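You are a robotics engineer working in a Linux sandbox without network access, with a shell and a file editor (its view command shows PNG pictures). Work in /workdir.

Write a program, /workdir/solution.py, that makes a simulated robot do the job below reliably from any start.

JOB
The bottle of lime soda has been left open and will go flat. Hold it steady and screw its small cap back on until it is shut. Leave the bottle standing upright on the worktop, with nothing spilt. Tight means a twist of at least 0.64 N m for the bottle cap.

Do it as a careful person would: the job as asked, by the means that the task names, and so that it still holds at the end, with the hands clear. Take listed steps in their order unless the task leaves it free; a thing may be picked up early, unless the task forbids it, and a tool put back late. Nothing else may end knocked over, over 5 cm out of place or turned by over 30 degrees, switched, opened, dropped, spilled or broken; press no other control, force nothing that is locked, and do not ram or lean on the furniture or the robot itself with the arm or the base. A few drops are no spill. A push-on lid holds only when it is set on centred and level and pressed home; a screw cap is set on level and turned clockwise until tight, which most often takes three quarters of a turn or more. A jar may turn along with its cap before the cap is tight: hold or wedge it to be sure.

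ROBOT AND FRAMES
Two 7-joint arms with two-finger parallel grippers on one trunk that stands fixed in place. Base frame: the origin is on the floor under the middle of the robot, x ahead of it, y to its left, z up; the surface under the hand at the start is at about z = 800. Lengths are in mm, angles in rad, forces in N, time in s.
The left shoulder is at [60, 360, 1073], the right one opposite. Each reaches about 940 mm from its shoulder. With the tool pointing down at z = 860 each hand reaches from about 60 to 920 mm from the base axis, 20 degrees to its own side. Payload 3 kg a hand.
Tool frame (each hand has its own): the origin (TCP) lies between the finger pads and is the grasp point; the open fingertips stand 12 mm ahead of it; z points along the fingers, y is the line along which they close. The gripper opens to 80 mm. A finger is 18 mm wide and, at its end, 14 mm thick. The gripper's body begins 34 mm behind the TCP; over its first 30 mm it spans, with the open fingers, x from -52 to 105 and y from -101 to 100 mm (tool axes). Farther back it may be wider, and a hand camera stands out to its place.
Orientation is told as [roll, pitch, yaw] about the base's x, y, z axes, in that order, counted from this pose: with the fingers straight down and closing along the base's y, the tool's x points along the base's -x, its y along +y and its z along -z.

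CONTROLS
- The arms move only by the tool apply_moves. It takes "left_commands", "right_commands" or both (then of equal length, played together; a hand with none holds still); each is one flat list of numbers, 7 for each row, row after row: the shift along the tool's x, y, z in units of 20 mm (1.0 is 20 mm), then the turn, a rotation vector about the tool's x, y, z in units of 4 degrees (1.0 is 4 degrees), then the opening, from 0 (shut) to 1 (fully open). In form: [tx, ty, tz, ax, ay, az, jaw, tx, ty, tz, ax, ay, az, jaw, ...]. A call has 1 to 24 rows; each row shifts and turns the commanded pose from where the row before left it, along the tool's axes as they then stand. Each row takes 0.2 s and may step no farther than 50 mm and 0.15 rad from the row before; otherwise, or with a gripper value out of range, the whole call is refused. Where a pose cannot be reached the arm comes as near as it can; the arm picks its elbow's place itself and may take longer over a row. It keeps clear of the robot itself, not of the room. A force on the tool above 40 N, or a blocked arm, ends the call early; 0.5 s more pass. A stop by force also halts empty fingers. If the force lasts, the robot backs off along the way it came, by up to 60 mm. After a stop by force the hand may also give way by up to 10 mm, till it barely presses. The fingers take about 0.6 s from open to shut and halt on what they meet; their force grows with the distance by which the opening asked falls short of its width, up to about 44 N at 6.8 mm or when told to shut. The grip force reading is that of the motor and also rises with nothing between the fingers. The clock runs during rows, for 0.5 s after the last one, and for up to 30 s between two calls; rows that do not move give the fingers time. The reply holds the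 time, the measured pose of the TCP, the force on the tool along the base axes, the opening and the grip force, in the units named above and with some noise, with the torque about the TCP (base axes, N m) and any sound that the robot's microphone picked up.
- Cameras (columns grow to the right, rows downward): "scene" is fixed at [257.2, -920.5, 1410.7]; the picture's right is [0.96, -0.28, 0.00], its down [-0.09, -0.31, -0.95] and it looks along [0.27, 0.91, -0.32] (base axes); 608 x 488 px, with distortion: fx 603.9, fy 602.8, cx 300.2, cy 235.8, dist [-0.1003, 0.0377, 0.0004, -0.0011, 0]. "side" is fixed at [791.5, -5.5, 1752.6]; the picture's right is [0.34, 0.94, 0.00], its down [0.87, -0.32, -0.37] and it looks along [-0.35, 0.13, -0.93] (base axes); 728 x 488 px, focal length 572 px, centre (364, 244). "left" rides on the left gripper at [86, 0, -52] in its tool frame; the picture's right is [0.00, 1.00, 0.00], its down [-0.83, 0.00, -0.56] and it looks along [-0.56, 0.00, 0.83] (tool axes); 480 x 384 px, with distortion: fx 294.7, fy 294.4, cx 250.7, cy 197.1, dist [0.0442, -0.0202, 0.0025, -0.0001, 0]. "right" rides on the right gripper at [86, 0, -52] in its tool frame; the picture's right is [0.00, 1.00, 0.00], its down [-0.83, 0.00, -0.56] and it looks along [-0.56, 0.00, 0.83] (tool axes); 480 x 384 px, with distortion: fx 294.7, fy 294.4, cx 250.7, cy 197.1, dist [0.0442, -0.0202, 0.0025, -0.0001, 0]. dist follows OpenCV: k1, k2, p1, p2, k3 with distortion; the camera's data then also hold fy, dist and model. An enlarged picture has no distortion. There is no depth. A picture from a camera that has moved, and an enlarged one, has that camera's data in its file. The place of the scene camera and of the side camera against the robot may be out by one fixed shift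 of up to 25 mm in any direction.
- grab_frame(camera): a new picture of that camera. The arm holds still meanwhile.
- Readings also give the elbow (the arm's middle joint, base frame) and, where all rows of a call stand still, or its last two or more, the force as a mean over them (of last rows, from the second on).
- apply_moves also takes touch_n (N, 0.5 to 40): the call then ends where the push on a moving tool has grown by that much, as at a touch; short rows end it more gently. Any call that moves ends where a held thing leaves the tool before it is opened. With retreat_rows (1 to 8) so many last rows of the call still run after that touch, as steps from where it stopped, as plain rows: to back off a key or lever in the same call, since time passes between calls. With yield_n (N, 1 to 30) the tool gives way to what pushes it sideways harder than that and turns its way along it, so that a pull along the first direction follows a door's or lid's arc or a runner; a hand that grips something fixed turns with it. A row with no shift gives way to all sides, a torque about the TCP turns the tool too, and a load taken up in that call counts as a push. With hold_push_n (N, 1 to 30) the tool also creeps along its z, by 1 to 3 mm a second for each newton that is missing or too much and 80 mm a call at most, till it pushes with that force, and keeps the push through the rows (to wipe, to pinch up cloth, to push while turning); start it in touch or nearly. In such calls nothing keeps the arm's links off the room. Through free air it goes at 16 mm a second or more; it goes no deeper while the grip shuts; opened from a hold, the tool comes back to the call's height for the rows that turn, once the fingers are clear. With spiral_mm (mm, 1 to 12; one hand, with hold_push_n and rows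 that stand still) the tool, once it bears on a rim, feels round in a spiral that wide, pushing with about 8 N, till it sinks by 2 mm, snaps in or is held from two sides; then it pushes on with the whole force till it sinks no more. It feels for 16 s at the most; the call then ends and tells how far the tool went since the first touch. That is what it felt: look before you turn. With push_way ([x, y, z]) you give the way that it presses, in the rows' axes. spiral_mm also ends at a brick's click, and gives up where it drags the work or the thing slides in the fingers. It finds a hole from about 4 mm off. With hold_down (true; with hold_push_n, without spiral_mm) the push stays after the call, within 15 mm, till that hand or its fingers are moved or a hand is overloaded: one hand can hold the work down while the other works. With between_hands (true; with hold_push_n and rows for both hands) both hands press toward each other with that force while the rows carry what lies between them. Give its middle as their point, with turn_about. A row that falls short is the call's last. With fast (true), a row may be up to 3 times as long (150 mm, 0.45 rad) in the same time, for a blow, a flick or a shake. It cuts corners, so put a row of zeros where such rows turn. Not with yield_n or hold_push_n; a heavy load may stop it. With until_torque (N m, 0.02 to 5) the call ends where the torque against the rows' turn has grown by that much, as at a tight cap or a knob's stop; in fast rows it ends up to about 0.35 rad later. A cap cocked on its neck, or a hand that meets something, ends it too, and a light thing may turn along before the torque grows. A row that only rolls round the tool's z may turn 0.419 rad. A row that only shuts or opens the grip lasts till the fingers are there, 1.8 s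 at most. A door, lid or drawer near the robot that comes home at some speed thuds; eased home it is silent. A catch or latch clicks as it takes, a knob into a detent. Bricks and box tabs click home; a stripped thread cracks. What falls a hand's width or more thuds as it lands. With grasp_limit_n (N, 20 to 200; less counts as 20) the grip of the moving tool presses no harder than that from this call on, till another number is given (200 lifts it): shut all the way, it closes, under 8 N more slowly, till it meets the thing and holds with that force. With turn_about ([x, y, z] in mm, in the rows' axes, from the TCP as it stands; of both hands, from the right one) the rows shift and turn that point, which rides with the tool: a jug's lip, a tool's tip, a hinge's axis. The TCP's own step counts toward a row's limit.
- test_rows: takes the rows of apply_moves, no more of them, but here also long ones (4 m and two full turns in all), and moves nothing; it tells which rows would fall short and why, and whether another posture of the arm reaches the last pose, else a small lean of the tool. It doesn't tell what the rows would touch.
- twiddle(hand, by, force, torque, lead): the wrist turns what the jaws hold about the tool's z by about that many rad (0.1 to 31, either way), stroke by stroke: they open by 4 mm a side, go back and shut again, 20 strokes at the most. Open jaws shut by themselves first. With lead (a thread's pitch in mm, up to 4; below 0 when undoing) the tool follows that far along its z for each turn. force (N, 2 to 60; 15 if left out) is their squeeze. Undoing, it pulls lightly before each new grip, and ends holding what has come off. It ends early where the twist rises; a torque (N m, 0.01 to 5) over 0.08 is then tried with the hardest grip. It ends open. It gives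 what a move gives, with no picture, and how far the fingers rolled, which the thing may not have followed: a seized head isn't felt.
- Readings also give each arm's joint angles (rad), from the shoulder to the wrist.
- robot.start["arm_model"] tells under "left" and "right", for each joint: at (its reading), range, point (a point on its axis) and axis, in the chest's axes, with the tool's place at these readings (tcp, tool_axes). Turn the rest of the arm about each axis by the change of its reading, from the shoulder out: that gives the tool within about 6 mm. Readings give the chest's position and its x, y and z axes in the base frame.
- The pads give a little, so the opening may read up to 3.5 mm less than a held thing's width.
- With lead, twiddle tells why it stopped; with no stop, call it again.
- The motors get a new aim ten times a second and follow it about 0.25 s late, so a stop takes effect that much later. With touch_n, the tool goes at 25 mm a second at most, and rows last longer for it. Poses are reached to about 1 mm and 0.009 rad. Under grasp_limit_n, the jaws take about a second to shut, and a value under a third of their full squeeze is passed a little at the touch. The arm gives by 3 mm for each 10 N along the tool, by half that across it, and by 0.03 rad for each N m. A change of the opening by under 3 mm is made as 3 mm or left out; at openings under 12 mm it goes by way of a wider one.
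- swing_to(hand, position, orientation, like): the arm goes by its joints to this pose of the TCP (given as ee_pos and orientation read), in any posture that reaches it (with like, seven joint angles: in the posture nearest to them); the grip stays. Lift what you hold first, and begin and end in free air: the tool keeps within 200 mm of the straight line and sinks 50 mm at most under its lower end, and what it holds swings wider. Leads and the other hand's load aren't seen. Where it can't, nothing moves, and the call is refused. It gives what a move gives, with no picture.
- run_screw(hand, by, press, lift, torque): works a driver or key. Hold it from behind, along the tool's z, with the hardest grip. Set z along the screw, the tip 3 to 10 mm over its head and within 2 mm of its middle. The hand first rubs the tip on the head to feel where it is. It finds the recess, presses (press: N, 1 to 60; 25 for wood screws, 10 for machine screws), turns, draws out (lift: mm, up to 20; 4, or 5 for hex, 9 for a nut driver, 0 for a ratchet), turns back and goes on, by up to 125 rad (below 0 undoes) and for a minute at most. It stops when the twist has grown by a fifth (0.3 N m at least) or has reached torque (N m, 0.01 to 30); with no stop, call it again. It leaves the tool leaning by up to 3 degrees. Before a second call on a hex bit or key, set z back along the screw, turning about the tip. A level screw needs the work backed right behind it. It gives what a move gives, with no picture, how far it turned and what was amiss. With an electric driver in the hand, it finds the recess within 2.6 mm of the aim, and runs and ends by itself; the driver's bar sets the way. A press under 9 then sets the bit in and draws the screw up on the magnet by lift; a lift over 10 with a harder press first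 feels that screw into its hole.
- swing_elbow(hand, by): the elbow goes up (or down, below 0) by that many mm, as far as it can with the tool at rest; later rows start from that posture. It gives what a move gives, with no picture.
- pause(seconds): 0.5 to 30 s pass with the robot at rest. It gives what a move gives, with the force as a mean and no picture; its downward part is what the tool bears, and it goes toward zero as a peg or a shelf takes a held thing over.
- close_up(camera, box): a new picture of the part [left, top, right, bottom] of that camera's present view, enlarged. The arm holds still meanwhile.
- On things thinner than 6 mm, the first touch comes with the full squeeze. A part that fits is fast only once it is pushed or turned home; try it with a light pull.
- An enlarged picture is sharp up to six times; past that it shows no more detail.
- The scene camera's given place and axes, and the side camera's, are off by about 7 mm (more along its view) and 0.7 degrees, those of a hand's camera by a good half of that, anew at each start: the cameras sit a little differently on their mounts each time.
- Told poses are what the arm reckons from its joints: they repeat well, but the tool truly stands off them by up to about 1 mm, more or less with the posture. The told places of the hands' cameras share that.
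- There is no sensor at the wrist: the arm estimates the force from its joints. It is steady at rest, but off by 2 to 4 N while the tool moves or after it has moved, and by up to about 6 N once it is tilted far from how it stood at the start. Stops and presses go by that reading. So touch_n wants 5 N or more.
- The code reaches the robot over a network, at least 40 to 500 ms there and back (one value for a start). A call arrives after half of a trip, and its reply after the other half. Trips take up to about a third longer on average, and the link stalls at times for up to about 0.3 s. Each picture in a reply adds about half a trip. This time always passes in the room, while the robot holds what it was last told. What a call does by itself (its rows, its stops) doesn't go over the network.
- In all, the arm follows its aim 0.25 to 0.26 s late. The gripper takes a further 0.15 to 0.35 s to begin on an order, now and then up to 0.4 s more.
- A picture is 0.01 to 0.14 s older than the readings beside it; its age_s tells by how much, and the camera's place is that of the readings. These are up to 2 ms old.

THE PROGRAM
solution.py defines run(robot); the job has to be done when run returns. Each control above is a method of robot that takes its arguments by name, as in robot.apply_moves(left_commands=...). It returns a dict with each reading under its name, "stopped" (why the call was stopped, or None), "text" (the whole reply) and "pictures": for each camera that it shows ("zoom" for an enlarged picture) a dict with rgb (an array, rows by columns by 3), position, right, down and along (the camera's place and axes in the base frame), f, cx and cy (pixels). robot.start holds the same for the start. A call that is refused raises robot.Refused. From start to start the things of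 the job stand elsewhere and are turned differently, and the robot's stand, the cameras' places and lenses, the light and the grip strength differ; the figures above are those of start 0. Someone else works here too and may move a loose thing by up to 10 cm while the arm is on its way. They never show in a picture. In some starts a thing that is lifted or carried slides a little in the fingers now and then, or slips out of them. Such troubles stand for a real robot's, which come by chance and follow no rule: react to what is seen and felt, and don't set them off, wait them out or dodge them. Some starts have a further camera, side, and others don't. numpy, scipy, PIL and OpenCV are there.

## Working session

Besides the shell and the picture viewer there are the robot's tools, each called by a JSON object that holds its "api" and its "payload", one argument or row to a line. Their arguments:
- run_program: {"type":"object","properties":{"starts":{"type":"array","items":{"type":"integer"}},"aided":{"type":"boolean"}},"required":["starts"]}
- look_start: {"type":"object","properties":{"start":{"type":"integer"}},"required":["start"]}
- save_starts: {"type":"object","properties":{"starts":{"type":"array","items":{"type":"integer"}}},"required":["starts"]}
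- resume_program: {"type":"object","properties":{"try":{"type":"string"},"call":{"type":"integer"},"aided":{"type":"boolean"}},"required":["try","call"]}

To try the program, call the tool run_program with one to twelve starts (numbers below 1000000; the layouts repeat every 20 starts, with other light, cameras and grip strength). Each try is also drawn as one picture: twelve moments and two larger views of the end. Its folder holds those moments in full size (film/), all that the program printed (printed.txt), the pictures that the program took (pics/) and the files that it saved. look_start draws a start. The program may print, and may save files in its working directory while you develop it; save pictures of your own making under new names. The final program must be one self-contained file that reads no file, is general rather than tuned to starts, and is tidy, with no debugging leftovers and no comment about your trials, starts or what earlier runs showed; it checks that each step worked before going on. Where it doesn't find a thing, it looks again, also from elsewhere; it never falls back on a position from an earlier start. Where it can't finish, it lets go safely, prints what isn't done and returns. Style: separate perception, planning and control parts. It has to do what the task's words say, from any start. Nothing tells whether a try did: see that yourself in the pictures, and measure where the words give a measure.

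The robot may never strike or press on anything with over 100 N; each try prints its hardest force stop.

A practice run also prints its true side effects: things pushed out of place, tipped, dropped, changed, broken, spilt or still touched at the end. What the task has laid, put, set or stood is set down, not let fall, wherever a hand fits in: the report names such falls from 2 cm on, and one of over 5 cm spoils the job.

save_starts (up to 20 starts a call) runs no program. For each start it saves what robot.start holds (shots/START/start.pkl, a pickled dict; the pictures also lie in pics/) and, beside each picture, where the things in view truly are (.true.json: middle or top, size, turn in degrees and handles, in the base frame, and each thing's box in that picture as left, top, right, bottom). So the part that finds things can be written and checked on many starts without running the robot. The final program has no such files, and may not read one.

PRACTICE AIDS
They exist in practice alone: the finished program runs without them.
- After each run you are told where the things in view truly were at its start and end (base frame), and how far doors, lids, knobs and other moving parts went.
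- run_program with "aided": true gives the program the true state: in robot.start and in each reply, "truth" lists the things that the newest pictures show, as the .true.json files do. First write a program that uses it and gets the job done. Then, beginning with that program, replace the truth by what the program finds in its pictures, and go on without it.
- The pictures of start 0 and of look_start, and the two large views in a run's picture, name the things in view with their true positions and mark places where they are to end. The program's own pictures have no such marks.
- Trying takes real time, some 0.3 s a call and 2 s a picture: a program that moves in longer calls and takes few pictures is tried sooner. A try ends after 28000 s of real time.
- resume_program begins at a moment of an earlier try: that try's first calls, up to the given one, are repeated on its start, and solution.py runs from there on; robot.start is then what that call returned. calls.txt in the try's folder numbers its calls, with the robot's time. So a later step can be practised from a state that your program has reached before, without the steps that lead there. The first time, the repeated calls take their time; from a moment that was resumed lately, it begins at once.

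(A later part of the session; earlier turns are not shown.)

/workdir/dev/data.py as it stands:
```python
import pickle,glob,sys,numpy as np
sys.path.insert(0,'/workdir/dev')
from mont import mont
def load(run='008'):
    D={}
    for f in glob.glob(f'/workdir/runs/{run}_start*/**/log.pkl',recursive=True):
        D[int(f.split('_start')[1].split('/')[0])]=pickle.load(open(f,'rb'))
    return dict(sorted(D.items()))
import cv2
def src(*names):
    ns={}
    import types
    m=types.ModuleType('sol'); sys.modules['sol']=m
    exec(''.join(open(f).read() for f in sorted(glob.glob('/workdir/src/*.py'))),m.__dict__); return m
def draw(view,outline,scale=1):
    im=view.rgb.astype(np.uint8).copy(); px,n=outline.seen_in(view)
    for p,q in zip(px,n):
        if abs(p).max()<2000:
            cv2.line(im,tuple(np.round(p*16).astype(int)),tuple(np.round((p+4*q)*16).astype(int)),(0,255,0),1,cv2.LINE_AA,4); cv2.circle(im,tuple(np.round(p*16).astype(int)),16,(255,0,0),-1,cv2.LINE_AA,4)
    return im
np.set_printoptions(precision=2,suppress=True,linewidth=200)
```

{"api": "run_program", "payload": {
  "starts": [10910,6518,9807,200045,200048,200027]
}}

```text
start 10910: the program ran to its end; ended at 274 s after 221 calls; force stops 0; side effects: none; picture: runs/054_start10910/film.png
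truly, at the start (base frame, mm): bottle of lime soda middle [642.0, 165.0, 907.0], turned -12.0 degrees
truly, at the end (base frame, mm): bottle of lime soda middle [590.0, 163.0, 907.0], turned -20.0 degrees; bottle cap middle [590.0, 163.0, 1010.0], turned 119.0 degrees
truly, parts that move: kitchen scale tare button slides from 0 (shut) to 2 (open) mm: -0 at the start, -0 to -0 on the way, -0 at the end; kettle switch turns from 0 (shut) to 14 (open) degrees: 0 at the start, 0 to 0 on the way, 0 at the end; electric kettle lid turns from 0 (shut) to 82 (open) degrees: -0 at the start, -0 to -0 on the way, -0 at the end; top drawer slides from 0 (shut) to 360 (open) mm: 0 at the start, 0 to 0 on the way, 0 at the end; middle drawer slides from 0 (shut) to 360 (open) mm: 0 at the start, 0 to 0 on the way, 0 at the end
neck 0.88 0.99 0.55
cap 1.00 hollow 0.98 cos 0.78
plan [641.4  164.57] [680.76 -81.57] None (74, 1, array([590., 160.]))
back 0.70 [-2.15  1.1   0.79]
facets [59.2, 58.0, 59.4] -9 57.8
seat [  0.09   0.19 206.23] [-0.51 -0.01 15.57 -0.  ]
0 -2 -2 0 |
0 -6 -4 -7 |
0 14 14 19 |
30 66 71 69 70 68 74 75 77 71 68 56 57 51 48 60 64 68 74 78 79 |
twist 0.79 58.2
capped [590.71 162.4  200.39] 0.91
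The cap is down its thread and bore a twist of 0.79 N m.
back 0.93 [-0.89  0.56  0.66]
Done: the cap is tight and the bottle stands upright.

start 6518: the program ran to its end; ended at 292 s after 262 calls; force stops 0; side effects: none; picture: runs/054_start6518/film.png
truly, at the start (base frame, mm): bottle of lime soda middle [773.0, -219.0, 907.0], turned -159.0 degrees; glass mug middle [866.0, 166.0, 847.0], turned 118.0 degrees; bottle cap middle [730.0, -130.0, 808.0], turned 0.0 degrees
truly, at the end (base frame, mm): bottle of lime soda middle [650.0, 19.0, 907.0], turned -136.0 degrees; bottle cap middle [650.0, 19.0, 1010.0], turned 138.0 degrees
truly, parts that move: top drawer slides from 0 (shut) to 360 (open) mm: 0 at the start, 0 to 0 on the way, 0 at the end; kettle switch turns from 0 (shut) to 14 (open) degrees: 0 at the start, 0 to 0 on the way, 0 at the end; electric kettle lid turns from 0 (shut) to 82 (open) degrees: -0 at the start, -0 to -0 on the way, -0 at the end; kitchen scale tare button slides from 0 (shut) to 2 (open) mm: -0 at the start, -0 to -0 on the way, -0 at the end; middle drawer slides from 0 (shut) to 360 (open) mm: 0 at the start, 0 to 0 on the way, 0 at the end
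neck 0.88 1.00 0.71
cap 0.98 hollow 1.00 cos 0.86
plan [ 767.9  -218.36] [ 726.97 -129.33] None (154, -1, array([650.,  20.]))
load [ 0.8   0.51 -1.28] 0.82
load [ 0.8   0.51 -1.27] 0.80
load [ 0.8   0.5  -1.27] 0.84
load [ 0.81  0.48 -1.29] 0.86
load [ 0.8   0.48 -1.27] 0.84
load [ 0.82  0.49 -1.3 ] 0.84
load [ 0.83  0.48 -1.29] 0.84
load [ 0.84  0.48 -1.29] 0.83
load [ 0.83  0.46 -1.28] 0.84
load [ 0.84  0.43 -1.27] 0.87
load [ 0.83  0.49 -1.32] 0.84
load [ 0.82  0.41 -1.26] 0.87
load [ 0.84  0.44 -1.28] 0.83
load [-7.18  0.45 -1.09] 0.78
back 0.50 [-0.28 -4.24  1.45]
facets [57.8, 59.4, 59.1] 1 57.4
seat [ -0.03  -0.17 206.35] [-1.19  0.06 15.35 -0.  ]
2 2 8 8 |
0 -1 -5 -7 |
1 3 12 8 |
1 1 6 4 |
0 35 43 51 48 58 55 55 57 60 69 74 80 84 |
twist 0.83 57.4
capped [650.24  19.83 200.61] 0.94
The cap is down its thread and bore a twist of 0.83 N m.
back 0.84 [-0.92 -0.76  0.36]
Done: the cap is tight and the bottle stands upright.

start 9807: the program ran to its end; ended at 271 s after 210 calls; force stops 0; side effects: none; picture: runs/054_start9807/film.png
truly, at the start (base frame, mm): bottle of lime soda middle [639.0, 160.0, 907.0], turned -74.0 degrees; bottle cap middle [730.0, -130.0, 808.0], turned 0.0 degrees
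truly, at the end (base frame, mm): bottle of lime soda middle [628.0, 102.0, 907.0], turned -80.0 degrees; bottle cap middle [628.0, 102.0, 1010.0], turned 124.0 degrees
truly, parts that move: kitchen scale tare button slides from 0 (shut) to 2 (open) mm: -0 at the start, -0 to -0 on the way, -0 at the end; kettle switch turns from 0 (shut) to 14 (open) degrees: 0 at the start, 0 to 0 on the way, 0 at the end; electric kettle lid turns from 0 (shut) to 82 (open) degrees: -0 at the start, -0 to -0 on the way, -0 at the end; top drawer slides from 0 (shut) to 360 (open) mm: 0 at the start, 0 to 0 on the way, 0 at the end; middle drawer slides from 0 (shut) to 360 (open) mm: 0 at the start, 0 to 0 on the way, 0 at the end
neck 0.84 1.00 0.55
cap 1.00 hollow 0.98 cos 0.73
plan [636.27 160.02] [ 727.01 -129.01] None (71, 1, array([630., 100.]))
back 0.69 [0.73 2.84 0.91]
facets [57.7, 59.2, 59.2] -0 57.7
seat [  0.1    0.32 206.6 ] [-1.29  0.02 14.71 -0.  ]
7 6 2 1 |
6 6 -1 3 |
-2 -1 2 16 |
20 70 77 75 76 82 |
twist 0.80 57.4
capped [629.05 101.64 200.62] 0.95
The cap is down its thread and bore a twist of 0.80 N m.
back 0.93 [-0.43 -0.02 -0.01]
Done: the cap is tight and the bottle stands upright.

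start 200045: the program ran to its end; ended at 226 s after 169 calls; force stops 0; side effects: none; picture: runs/054_start200045/film.png
truly, at the start (base frame, mm): bottle of lime soda middle [582.0, 60.0, 907.0], turned 5.0 degrees
truly, at the end (base frame, mm): bottle of lime soda middle [582.0, 61.0, 907.0], turned 4.0 degrees; bottle cap middle [582.0, 61.0, 1010.0], turned 117.0 degrees
truly, parts that move: kitchen scale tare button slides from 0 (shut) to 2 (open) mm: -0 at the start, -0 to -0 on the way, -0 at the end; kettle switch turns from 0 (shut) to 14 (open) degrees: 0 at the start, 0 to 0 on the way, 0 at the end; electric kettle lid turns from 0 (shut) to 82 (open) degrees: -0 at the start, -0 to -0 on the way, -0 at the end; top drawer slides from 0 (shut) to 360 (open) mm: 0 at the start, 0 to 0 on the way, 0 at the end; middle drawer slides from 0 (shut) to 360 (open) mm: 0 at the start, 0 to 0 on the way, 0 at the end
neck 0.89 1.00 0.57
cap 1.00 hollow 0.99 cos 0.75
plan [583.81  60.99] [734.04 -81.11] (21, 1) None
facets [57.7, 59.3, 59.5] -0 57.7
seat [  0.12   0.32 206.78] [-1.27  0.03 13.72 -0.01]
-4 -4 -1 3 |
4 3 7 5 |
0 -5 -1 -1 |
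10 42 59 57 65 69 78 81 |
twist 0.80 57.7
capped [583.08  60.37 200.59] 0.9
The cap is down its thread and bore a twist of 0.80 N m.
back 0.90 [-1.84  0.62  0.68]
Done: the cap is tight and the bottle stands upright.

start 200048: the program ran to its end; ended at 411 s after 274 calls; force stops 0; side effects: soda bottle was pushed out of place; soda bottle is still touched; picture: runs/054_start200048/film.png
truly, at the start (base frame, mm): bottle of lime soda middle [601.0, 177.0, 907.0], turned 29.0 degrees; bottle cap middle [730.0, -80.0, 808.0], turned 0.0 degrees; coaster middle [880.0, -80.0, 803.0], turned 10.0 degrees
truly, at the end (base frame, mm): bottle of lime soda middle [557.0, 271.0, 1239.0], turned 8.0 degrees; bottle cap middle [556.0, 271.0, 1342.0], turned 123.0 degrees
truly, parts that move: kitchen scale tare button slides from 0 (shut) to 2 (open) mm: -0 at the start, -0 to -0 on the way, -0 at the end; kettle switch turns from 0 (shut) to 14 (open) degrees: 0 at the start, 0 to 0 on the way, 0 at the end; top drawer slides from 0 (shut) to 360 (open) mm: 0 at the start, 0 to 0 on the way, 0 at the end; middle drawer slides from 0 (shut) to 360 (open) mm: 0 at the start, 0 to 0 on the way, 0 at the end
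neck 0.91 0.95 0.47
cap 1.00 hollow 0.98 cos 0.72
plan [599.08 176.69] [729.68 -80.4 ] (52, 1) None
facets [57.6, 58.9, 58.9] -0 57.0
seat [ -0.07   0.4  206.18] [-0.92  0.08 15.11 -0.01]
5 3 3 8 |
-5 -2 -5 -4 |
twist 0.06 61.4
capped [599.82 177.39 201.8 ] 0.99
Setback: the cap is not surely tight.
back 0.53 [-13.56  27.03   0.89]
back 0.55 [-13.56  26.4    0.92]
back 0.91 [0.73 9.88 0.45]
neck 0.89 0.59 0.97
plan [599.47 188.3 ] None (56, 1) None
facets [58.2, 59.2, 58.2] 5 57.3
capped [600.88 189.93 200.6 ] 0.98
-9 -5 5 2 |
|
twist 0.00 62.1
capped [597.73 193.93 201.45] 0.97
Setback: the cap is not surely tight.
Impasse: a finger doesn't come free of the bottle.
back 0.21 [-12.25  28.08  -5.63]
Not done: the cap is not screwed on tight.

start 200027: the program ran to its end; ended at 257 s after 216 calls; force stops 0; side effects: none; picture: runs/054_start200027/film.png
truly, at the start (base frame, mm): bottle of lime soda middle [639.0, 160.0, 907.0], turned -74.0 degrees; bottle cap middle [730.0, -130.0, 808.0], turned 0.0 degrees
truly, at the end (base frame, mm): bottle of lime soda middle [629.0, 101.0, 907.0], turned -80.0 degrees; bottle cap middle [629.0, 101.0, 1010.0], turned 119.0 degrees
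truly, parts that move: kitchen scale tare button slides from 0 (shut) to 2 (open) mm: -0 at the start, -0 to -0 on the way, -0 at the end; kettle switch turns from 0 (shut) to 14 (open) degrees: 0 at the start, 0 to 0 on the way, 0 at the end; electric kettle lid turns from 0 (shut) to 82 (open) degrees: -0 at the start, -0 to -0 on the way, -0 at the end; top drawer slides from 0 (shut) to 360 (open) mm: 0 at the start, 0 to 0 on the way, 0 at the end; middle drawer slides from 0 (shut) to 360 (open) mm: 0 at the start, 0 to 0 on the way, 0 at the end
neck 0.89 0.99 0.55
cap 1.00 hollow 0.97 cos 0.72
plan [637.93 159.89] [ 729.84 -131.27] None (71, 1, array([630., 100.]))
back 0.55 [0.09 2.73 1.16]
facets [57.1, 58.7, 59.1] -1 57.1
seat [ -0.17   0.63 206.13] [-0.89  0.07 15.38  0.  ]
5 0 10 5 |
6 -2 0 -2 |
-8 -1 15 18 |
26 67 70 70 68 75 68 77 76 71 66 68 76 81 |
twist 0.79 57.1
capped [629.28 101.55 200.39] 0.96
The cap is down its thread and bore a twist of 0.79 N m.
back 0.93 [-1.39  0.16  0.34]
Done: the cap is tight and the bottle stands upright.
```

```bash
cd /workdir; cat dev/calls.py; python3 dev/calls.py 054_start200048 75 135
```

```text
# usage: calls.py RUNDIR first last
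from data import *
L=pickle.load(open(f'/workdir/runs/{sys.argv[1]}/log.pkl','rb')); a,b=map(int,sys.argv[2:4]); n=0
for e in L['log']:
    if e['kind']=='fit':
        if a<=n<=b: print('      fit',e['who'][0],e['who'][1],np.round(e['values'],2),round(e['support'],2))
        continue
    n+=1
    if not a<=n<=b: continue
    r,kw=e['reply'],e['kw']; h=kw.get('hand') or ('left' if 'left_commands' in kw else 'right' if 'right_commands' in kw else None)
    who='<'.join([w for w in e['who'] if w not in('call','play','picture','view','<listcomp>','<dictcomp>','attempt','run')][:3])
    if h is None:
        t=r.get('truth') or []; t=t['things'] if isinstance(t,dict) else t
        print(n,e['name'],who,[(x['name'][:8],x['centre'],x['yaw'],x['tilt']) for x in t if 'bottle' in x['name']]); continue
    print(n,r['time'],h[0],who,len(kw.get(h+'_commands',[]))//7,{k:v for k,v in kw.items() if k not in(h+'_commands','hand','position','orientation','like')},r[h+'_ee_pos'],r[h+'_orientation'],'F',r[h+'_contact_force'],'T',r[h+'_ft_torque'],'w',r[h+'_grip_width'],r[h+'_gripper_force'],('q',np.array(r[h+'_joint angles'])) if len(sys.argv)>4 else '',(r['stopped'] or '')[:110],[l for l in r['text'].split('\n') if 'sound' in l or 'heard' in l or 'micro' in l] or '')
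75 101.5 r move<approach_cap<pick_cap 5 {} [729.3, -79.8, 1064.5] [-0.002, 0.005, 0.394] F [1.9, -1.0, 1.0] T [0.18, 0.27, -0.05] w 80.0 0.0   
76 103.1 r move<approach_cap<pick_cap 4 {} [730.2, -80.0, 934.9] [-0.001, 0.004, 0.393] F [1.2, -3.0, 2.2] T [0.05, 0.16, -0.05] w 80.0 0.0   
77 pause settle<close_up<approach_cap []
78 close_up part_view<close_up<approach_cap []
      fit fit_loose_cap approach_cap [730.22 -79.73   0.  ] 1.0
79 106.6 r move<approach_cap<pick_cap 3 {} [730.7, -79.5, 854.6] [-0.002, 0.004, 0.393] F [1.5, -2.8, 3.4] T [0.27, 0.22, -0.07] w 80.0 0.1   
80 pause settle<close_up<approach_cap []
81 close_up part_view<close_up<approach_cap []
      fit fit_loose_cap approach_cap [729.95 -79.56   0.  ] 1.0
82 110.4 r move<grip_cap<pick_cap 4 {} [730.0, -79.3, 821.4] [-0.002, 0.005, 0.394] F [-1.3, -2.8, 3.1] T [0.16, 0.02, -0.02] w 80.0 0.0   
83 111.5 r move<grip_cap<pick_cap 1 {} [729.8, -79.1, 822.8] [-0.002, 0.003, 0.394] F [-0.2, -2.1, 2.4] T [0.18, 0.2, 0.01] w 80.0 0.0   
84 112.9 r feel<grip_cap<pick_cap 3 {'touch_n': 6.0} [730.0, -80.3, 814.3] [-0.002, 0.005, 0.394] F [0.3, -0.8, 1.9] T [0.04, 0.28, -0.01] w 80.0 0.0   
85 115.0 r grip<shut_on_cap<grip_cap 1 {'grasp_limit_n': 200.0} [730.0, -80.2, 814.6] [-0.002, 0.003, 0.394] F [0.3, -0.8, 1.8] T [0.03, 0.28, -0.02] w 30.1 46.5   
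86 116.0 r grip<shut_on_cap<grip_cap 1 {} [730.0, -80.2, 814.5] [-0.002, 0.003, 0.394] F [0.5, -0.9, 2.0] T [0.04, 0.3, -0.01] w 30.1 47.5   
87 118.8 r move<draw_back<hover_over_neck 10 {} [729.9, -80.5, 1064.3] [-0.002, 0.0, 0.395] F [1.8, -2.3, 1.7] T [0.21, 0.27, 0.02] w 30.1 47.1   
88 122.2 r move<hover_over_neck<seat_cap 12 {} [601.2, 176.6, 1064.2] [0.001, 0.0, 0.782] F [-0.5, -3.2, 1.0] T [0.21, -0.07, -0.08] w 30.1 47.0   
89 pause settle<close_up<look_at_neck []
90 close_up part_view<close_up<look_at_neck []
      fit fit_held_cap look_at_neck [-0.92  0.04 15.12 -0.01] 0.94
      fit fit_upright fit_neck [600.86 177.78 800.  ] 1.0
91 125.9 r move<seat_cap<set_cap_on 3 {} [600.4, 177.1, 1038.2] [0.0, 0.007, 0.782] F [-0.8, -2.1, 0.2] T [0.17, -0.02, -0.1] w 30.1 47.1   
92 pause settle<close_up<look_at_neck []
93 close_up part_view<close_up<look_at_neck []
      fit fit_held_cap look_at_neck [-0.92  0.08 15.11 -0.01] 0.94
      fit fit_upright fit_neck [600.67 177.91 800.  ] 1.0
94 129.1 r move<seat_cap<set_cap_on 1 {} [600.1, 177.3, 1032.7] [0.0, 0.005, 0.782] F [-0.3, -1.2, 2.0] T [0.05, -0.01, -0.05] w 30.1 46.7   
95 131.9 r feel<seat_cap<set_cap_on 8 {'touch_n': 6.0} [600.1, 177.7, 1021.3] [0.0, 0.009, 0.784] F [-0.8, -1.5, 1.8] T [-0.03, 0.0, -0.15] w 30.1 47.3  stopped in row 8 (right hand): the force on the tool changed by as much as was asked; the commanded pose now l 
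96 135.2 r roll<seat_cap<set_cap_on 12 {'hold_push_n': 5.0} [599.7, 177.5, 1020.7] [0.0, 0.009, -0.417] F [3.2, -1.5, 6.2] T [0.06, 0.25, -0.02] w 30.1 47.1   
97 137.5 r grip<wind_up<screw_cap 1 {'grasp_limit_n': 200.0} [599.8, 177.5, 1020.7] [0.0, 0.009, -0.419] F [1.9, -1.3, 2.4] T [0.05, 0.23, -0.03] w 48.0 0.0   
98 138.6 r grip<wind_up<screw_cap 1 {} [599.9, 177.5, 1020.7] [0.0, 0.009, -0.419] F [1.8, -1.3, 2.4] T [0.05, 0.22, -0.04] w 48.0 0.0   
99 139.6 r move<wind_up<screw_cap 1 {} [600.4, 178.5, 1021.9] [0.0, 0.009, -0.419] F [1.9, -1.2, 2.3] T [0.05, 0.22, -0.14] w 48.0 0.2   
100 140.7 r move<wind_up<screw_cap 1 {} [600.5, 178.3, 1022.8] [0.0, 0.009, -0.419] F [1.8, -1.5, 1.0] T [0.1, 0.22, -0.22] w 48.0 0.1   
101 144.1 r roll<wind_up<screw_cap 12 {} [601.4, 178.5, 1023.4] [-0.009, 0.0, -2.005] F [0.1, -3.2, 0.0] T [0.21, 0.09, 0.04] w 48.0 0.0   
102 145.1 r move<wind_up<screw_cap 1 {} [600.3, 177.5, 1020.6] [-0.009, -0.002, -2.014] F [0.7, -3.4, 1.4] T [0.17, 0.21, 0.02] w 48.0 0.2   
103 146.2 r roll<tare<screw_cap 1 {} [600.3, 177.6, 1020.5] [-0.009, -0.002, -2.044] F [0.7, -2.0, 1.4] T [0.22, 0.18, -0.19] w 48.0 0.1   
104 147.2 r roll<tare<screw_cap 1 {} [600.4, 177.4, 1020.4] [-0.009, -0.001, -2.077] F [0.3, -1.0, 2.3] T [0.09, -0.01, 0.02] w 48.0 0.1   
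105 148.3 r roll<tare<screw_cap 1 {} [600.4, 177.4, 1020.4] [-0.009, -0.002, -2.103] F [0.1, -1.5, 2.0] T [0.01, 0.01, -0.15] w 48.0 0.2   
106 149.4 r roll<tare<screw_cap 1 {} [600.5, 177.4, 1020.4] [-0.009, -0.004, -2.134] F [-1.5, -0.8, 1.9] T [0.1, -0.18, -0.15] w 48.0 0.1   
107 150.4 r roll<tare<screw_cap 1 {} [599.6, 177.7, 1020.5] [-0.009, -0.003, -2.166] F [-0.2, 0.6, 2.3] T [-0.09, 0.04, -0.02] w 48.0 0.0   
108 152.3 r grip<shut_on_cap<screw_cap 1 {'grasp_limit_n': 200.0} [600.0, 177.4, 1020.5] [-0.009, -0.003, -2.166] F [0.7, 0.3, 2.4] T [-0.05, -0.01, -0.03] w 30.1 46.8   
109 153.4 r grip<shut_on_cap<screw_cap 1 {} [600.0, 177.4, 1020.5] [-0.009, -0.003, -2.166] F [0.8, 0.4, 2.4] T [-0.07, 0.01, -0.01] w 30.1 47.1   
110 154.5 r roll<tighten<turn_stroke 1 {} [600.0, 177.4, 1020.5] [-0.009, -0.003, -2.201] F [1.0, -1.2, 2.7] T [0.04, 0.09, -0.03] w 30.1 47.1   
111 155.6 r roll<tighten<turn_stroke 1 {} [600.0, 177.4, 1020.5] [-0.009, -0.003, -2.245] F [0.1, -1.8, 1.2] T [0.06, 0.03, -0.06] w 30.1 46.7   
112 156.6 r roll<tighten<turn_stroke 1 {} [600.0, 177.3, 1020.5] [-0.011, -0.004, -2.281] F [0.7, -2.8, 1.4] T [0.24, 0.19, -0.04] w 30.1 47.3   
113 157.7 r roll<tighten<turn_stroke 1 {} [600.0, 177.3, 1020.5] [-0.01, -0.005, -2.321] F [0.7, -2.5, 0.0] T [0.26, 0.21, 0.02] w 30.1 46.3   
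114 164.2 r roll<turn_stroke<screw_cap 24 {'until_torque': 0.35} [600.0, 177.9, 1019.5] [0.005, -0.002, 1.571] F [3.3, -1.5, 0.4] T [0.24, -0.01, -0.07] w 30.1 46.7   
115 168.8 r roll<turn_stroke<screw_cap 19 {'until_torque': 0.35} [599.4, 176.8, 1018.9] [-0.009, 0.007, -0.323] F [4.1, -4.1, -0.2] T [-0.06, 0.13, -0.12] w 30.1 46.9   
116 171.1 r grip<wind_up<screw_cap 1 {'grasp_limit_n': 200.0} [599.7, 177.5, 1019.9] [0.0, 0.014, -0.323] F [0.6, -2.1, 2.4] T [0.2, 0.18, -0.1] w 48.3 0.1   
117 172.1 r grip<wind_up<screw_cap 1 {} [599.7, 177.6, 1020.0] [0.0, 0.014, -0.323] F [0.6, -2.2, 2.6] T [0.2, 0.19, -0.1] w 48.3 0.1   
118 173.2 r move<wind_up<screw_cap 1 {} [601.0, 178.1, 1022.0] [-0.003, -0.004, -0.324] F [1.3, -2.1, -0.8] T [0.05, 0.21, -0.05] w 48.3 0.0   
119 176.4 r roll<wind_up<screw_cap 12 {} [601.0, 177.7, 1022.2] [0.004, 0.0, -1.993] F [3.0, -2.2, -0.3] T [0.13, 0.57, -0.04] w 48.3 0.0   
120 177.6 r move<wind_up<screw_cap 1 {} [600.8, 178.1, 1018.3] [0.003, -0.001, -2.002] F [1.3, -1.2, 0.2] T [0.19, 0.27, 0.02] w 48.3 0.1   
121 178.6 r roll<tare<screw_cap 1 {} [600.8, 178.0, 1018.1] [0.003, -0.002, -2.032] F [-0.3, -1.8, 1.1] T [0.18, -0.07, -0.18] w 48.3 0.0   
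122 179.7 r roll<tare<screw_cap 1 {} [600.8, 178.1, 1018.1] [0.004, -0.002, -2.06] F [0.3, -2.0, 1.5] T [0.15, 0.02, -0.06] w 48.3 0.0   
123 180.7 r roll<tare<screw_cap 1 {} [600.8, 178.1, 1018.1] [0.003, -0.002, -2.091] F [0.4, -2.5, 2.6] T [0.16, 0.19, 0.17] w 48.3 0.1   
124 181.8 r roll<tare<screw_cap 1 {} [600.7, 178.2, 1018.8] [0.003, -0.002, -2.122] F [1.1, -1.6, 1.8] T [0.0, 0.18, -0.08] w 48.3 0.0   
125 182.9 r roll<tare<screw_cap 1 {} [600.7, 178.1, 1018.2] [0.003, -0.002, -2.152] F [2.0, -1.5, -0.2] T [0.06, 0.19, 0.0] w 48.3 0.0   
126 184.4 r grip<shut_on_cap<screw_cap 1 {'grasp_limit_n': 200.0} [600.7, 178.1, 1018.1] [0.002, -0.002, -2.152] F [2.0, -1.6, -0.1] T [0.1, 0.26, 0.04] w 30.1 47.0   
127 185.4 r grip<shut_on_cap<screw_cap 1 {} [600.7, 178.1, 1018.1] [0.002, -0.002, -2.152] F [2.1, -1.6, -0.2] T [0.1, 0.27, 0.03] w 30.1 46.9   
128 186.5 r roll<tighten<turn_stroke 1 {} [600.8, 178.1, 1018.1] [0.007, -0.002, -2.191] F [1.1, -2.2, -0.6] T [0.21, 0.16, -0.07] w 30.1 46.8   
129 188.3 r roll<tighten<turn_stroke 1 {} [600.8, 177.9, 1018.0] [0.007, -0.005, -2.229] F [0.3, -3.3, -1.7] T [0.31, 0.09, -0.07] w 30.1 46.8   
130 189.3 r roll<tighten<turn_stroke 1 {} [601.2, 178.0, 1018.1] [0.005, -0.002, -2.269] F [1.9, -1.4, -1.9] T [0.19, 0.2, -0.13] w 30.1 47.1   
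131 190.4 r roll<tighten<turn_stroke 1 {} [601.1, 178.1, 1018.1] [0.005, -0.001, -2.315] F [0.2, -3.7, -2.6] T [0.38, -0.02, -0.11] w 30.1 46.7   
132 198.2 r roll<turn_stroke<screw_cap 24 {'until_torque': 0.35} [600.5, 177.5, 1017.4] [0.002, 0.0, 1.578] F [0.4, -2.8, -3.1] T [0.01, 0.26, -0.06] w 30.1 47.0   
133 202.8 r roll<turn_stroke<screw_cap 19 {'until_torque': 0.35} [601.0, 178.4, 1016.7] [-0.005, 0.002, -0.316] F [-1.3, -1.6, -5.9] T [0.04, -0.15, -0.02] w 30.1 47.1   
134 205.9 r grip<lift_off<cap_bottle 1 {'grasp_limit_n': 200.0} [600.5, 178.5, 1014.7] [-0.005, 0.002, -0.316] F [-1.1, -2.8, 0.0] T [0.19, -0.09, 0.13] w 48.0 0.0   
135 207.0 r grip<lift_off<cap_bottle 1 {} [600.5, 178.5, 1014.9] [-0.005, 0.002, -0.316] F [-1.0, -2.9, -0.1] T [0.2, -0.07, 0.14] w 48.0 0.1   
```

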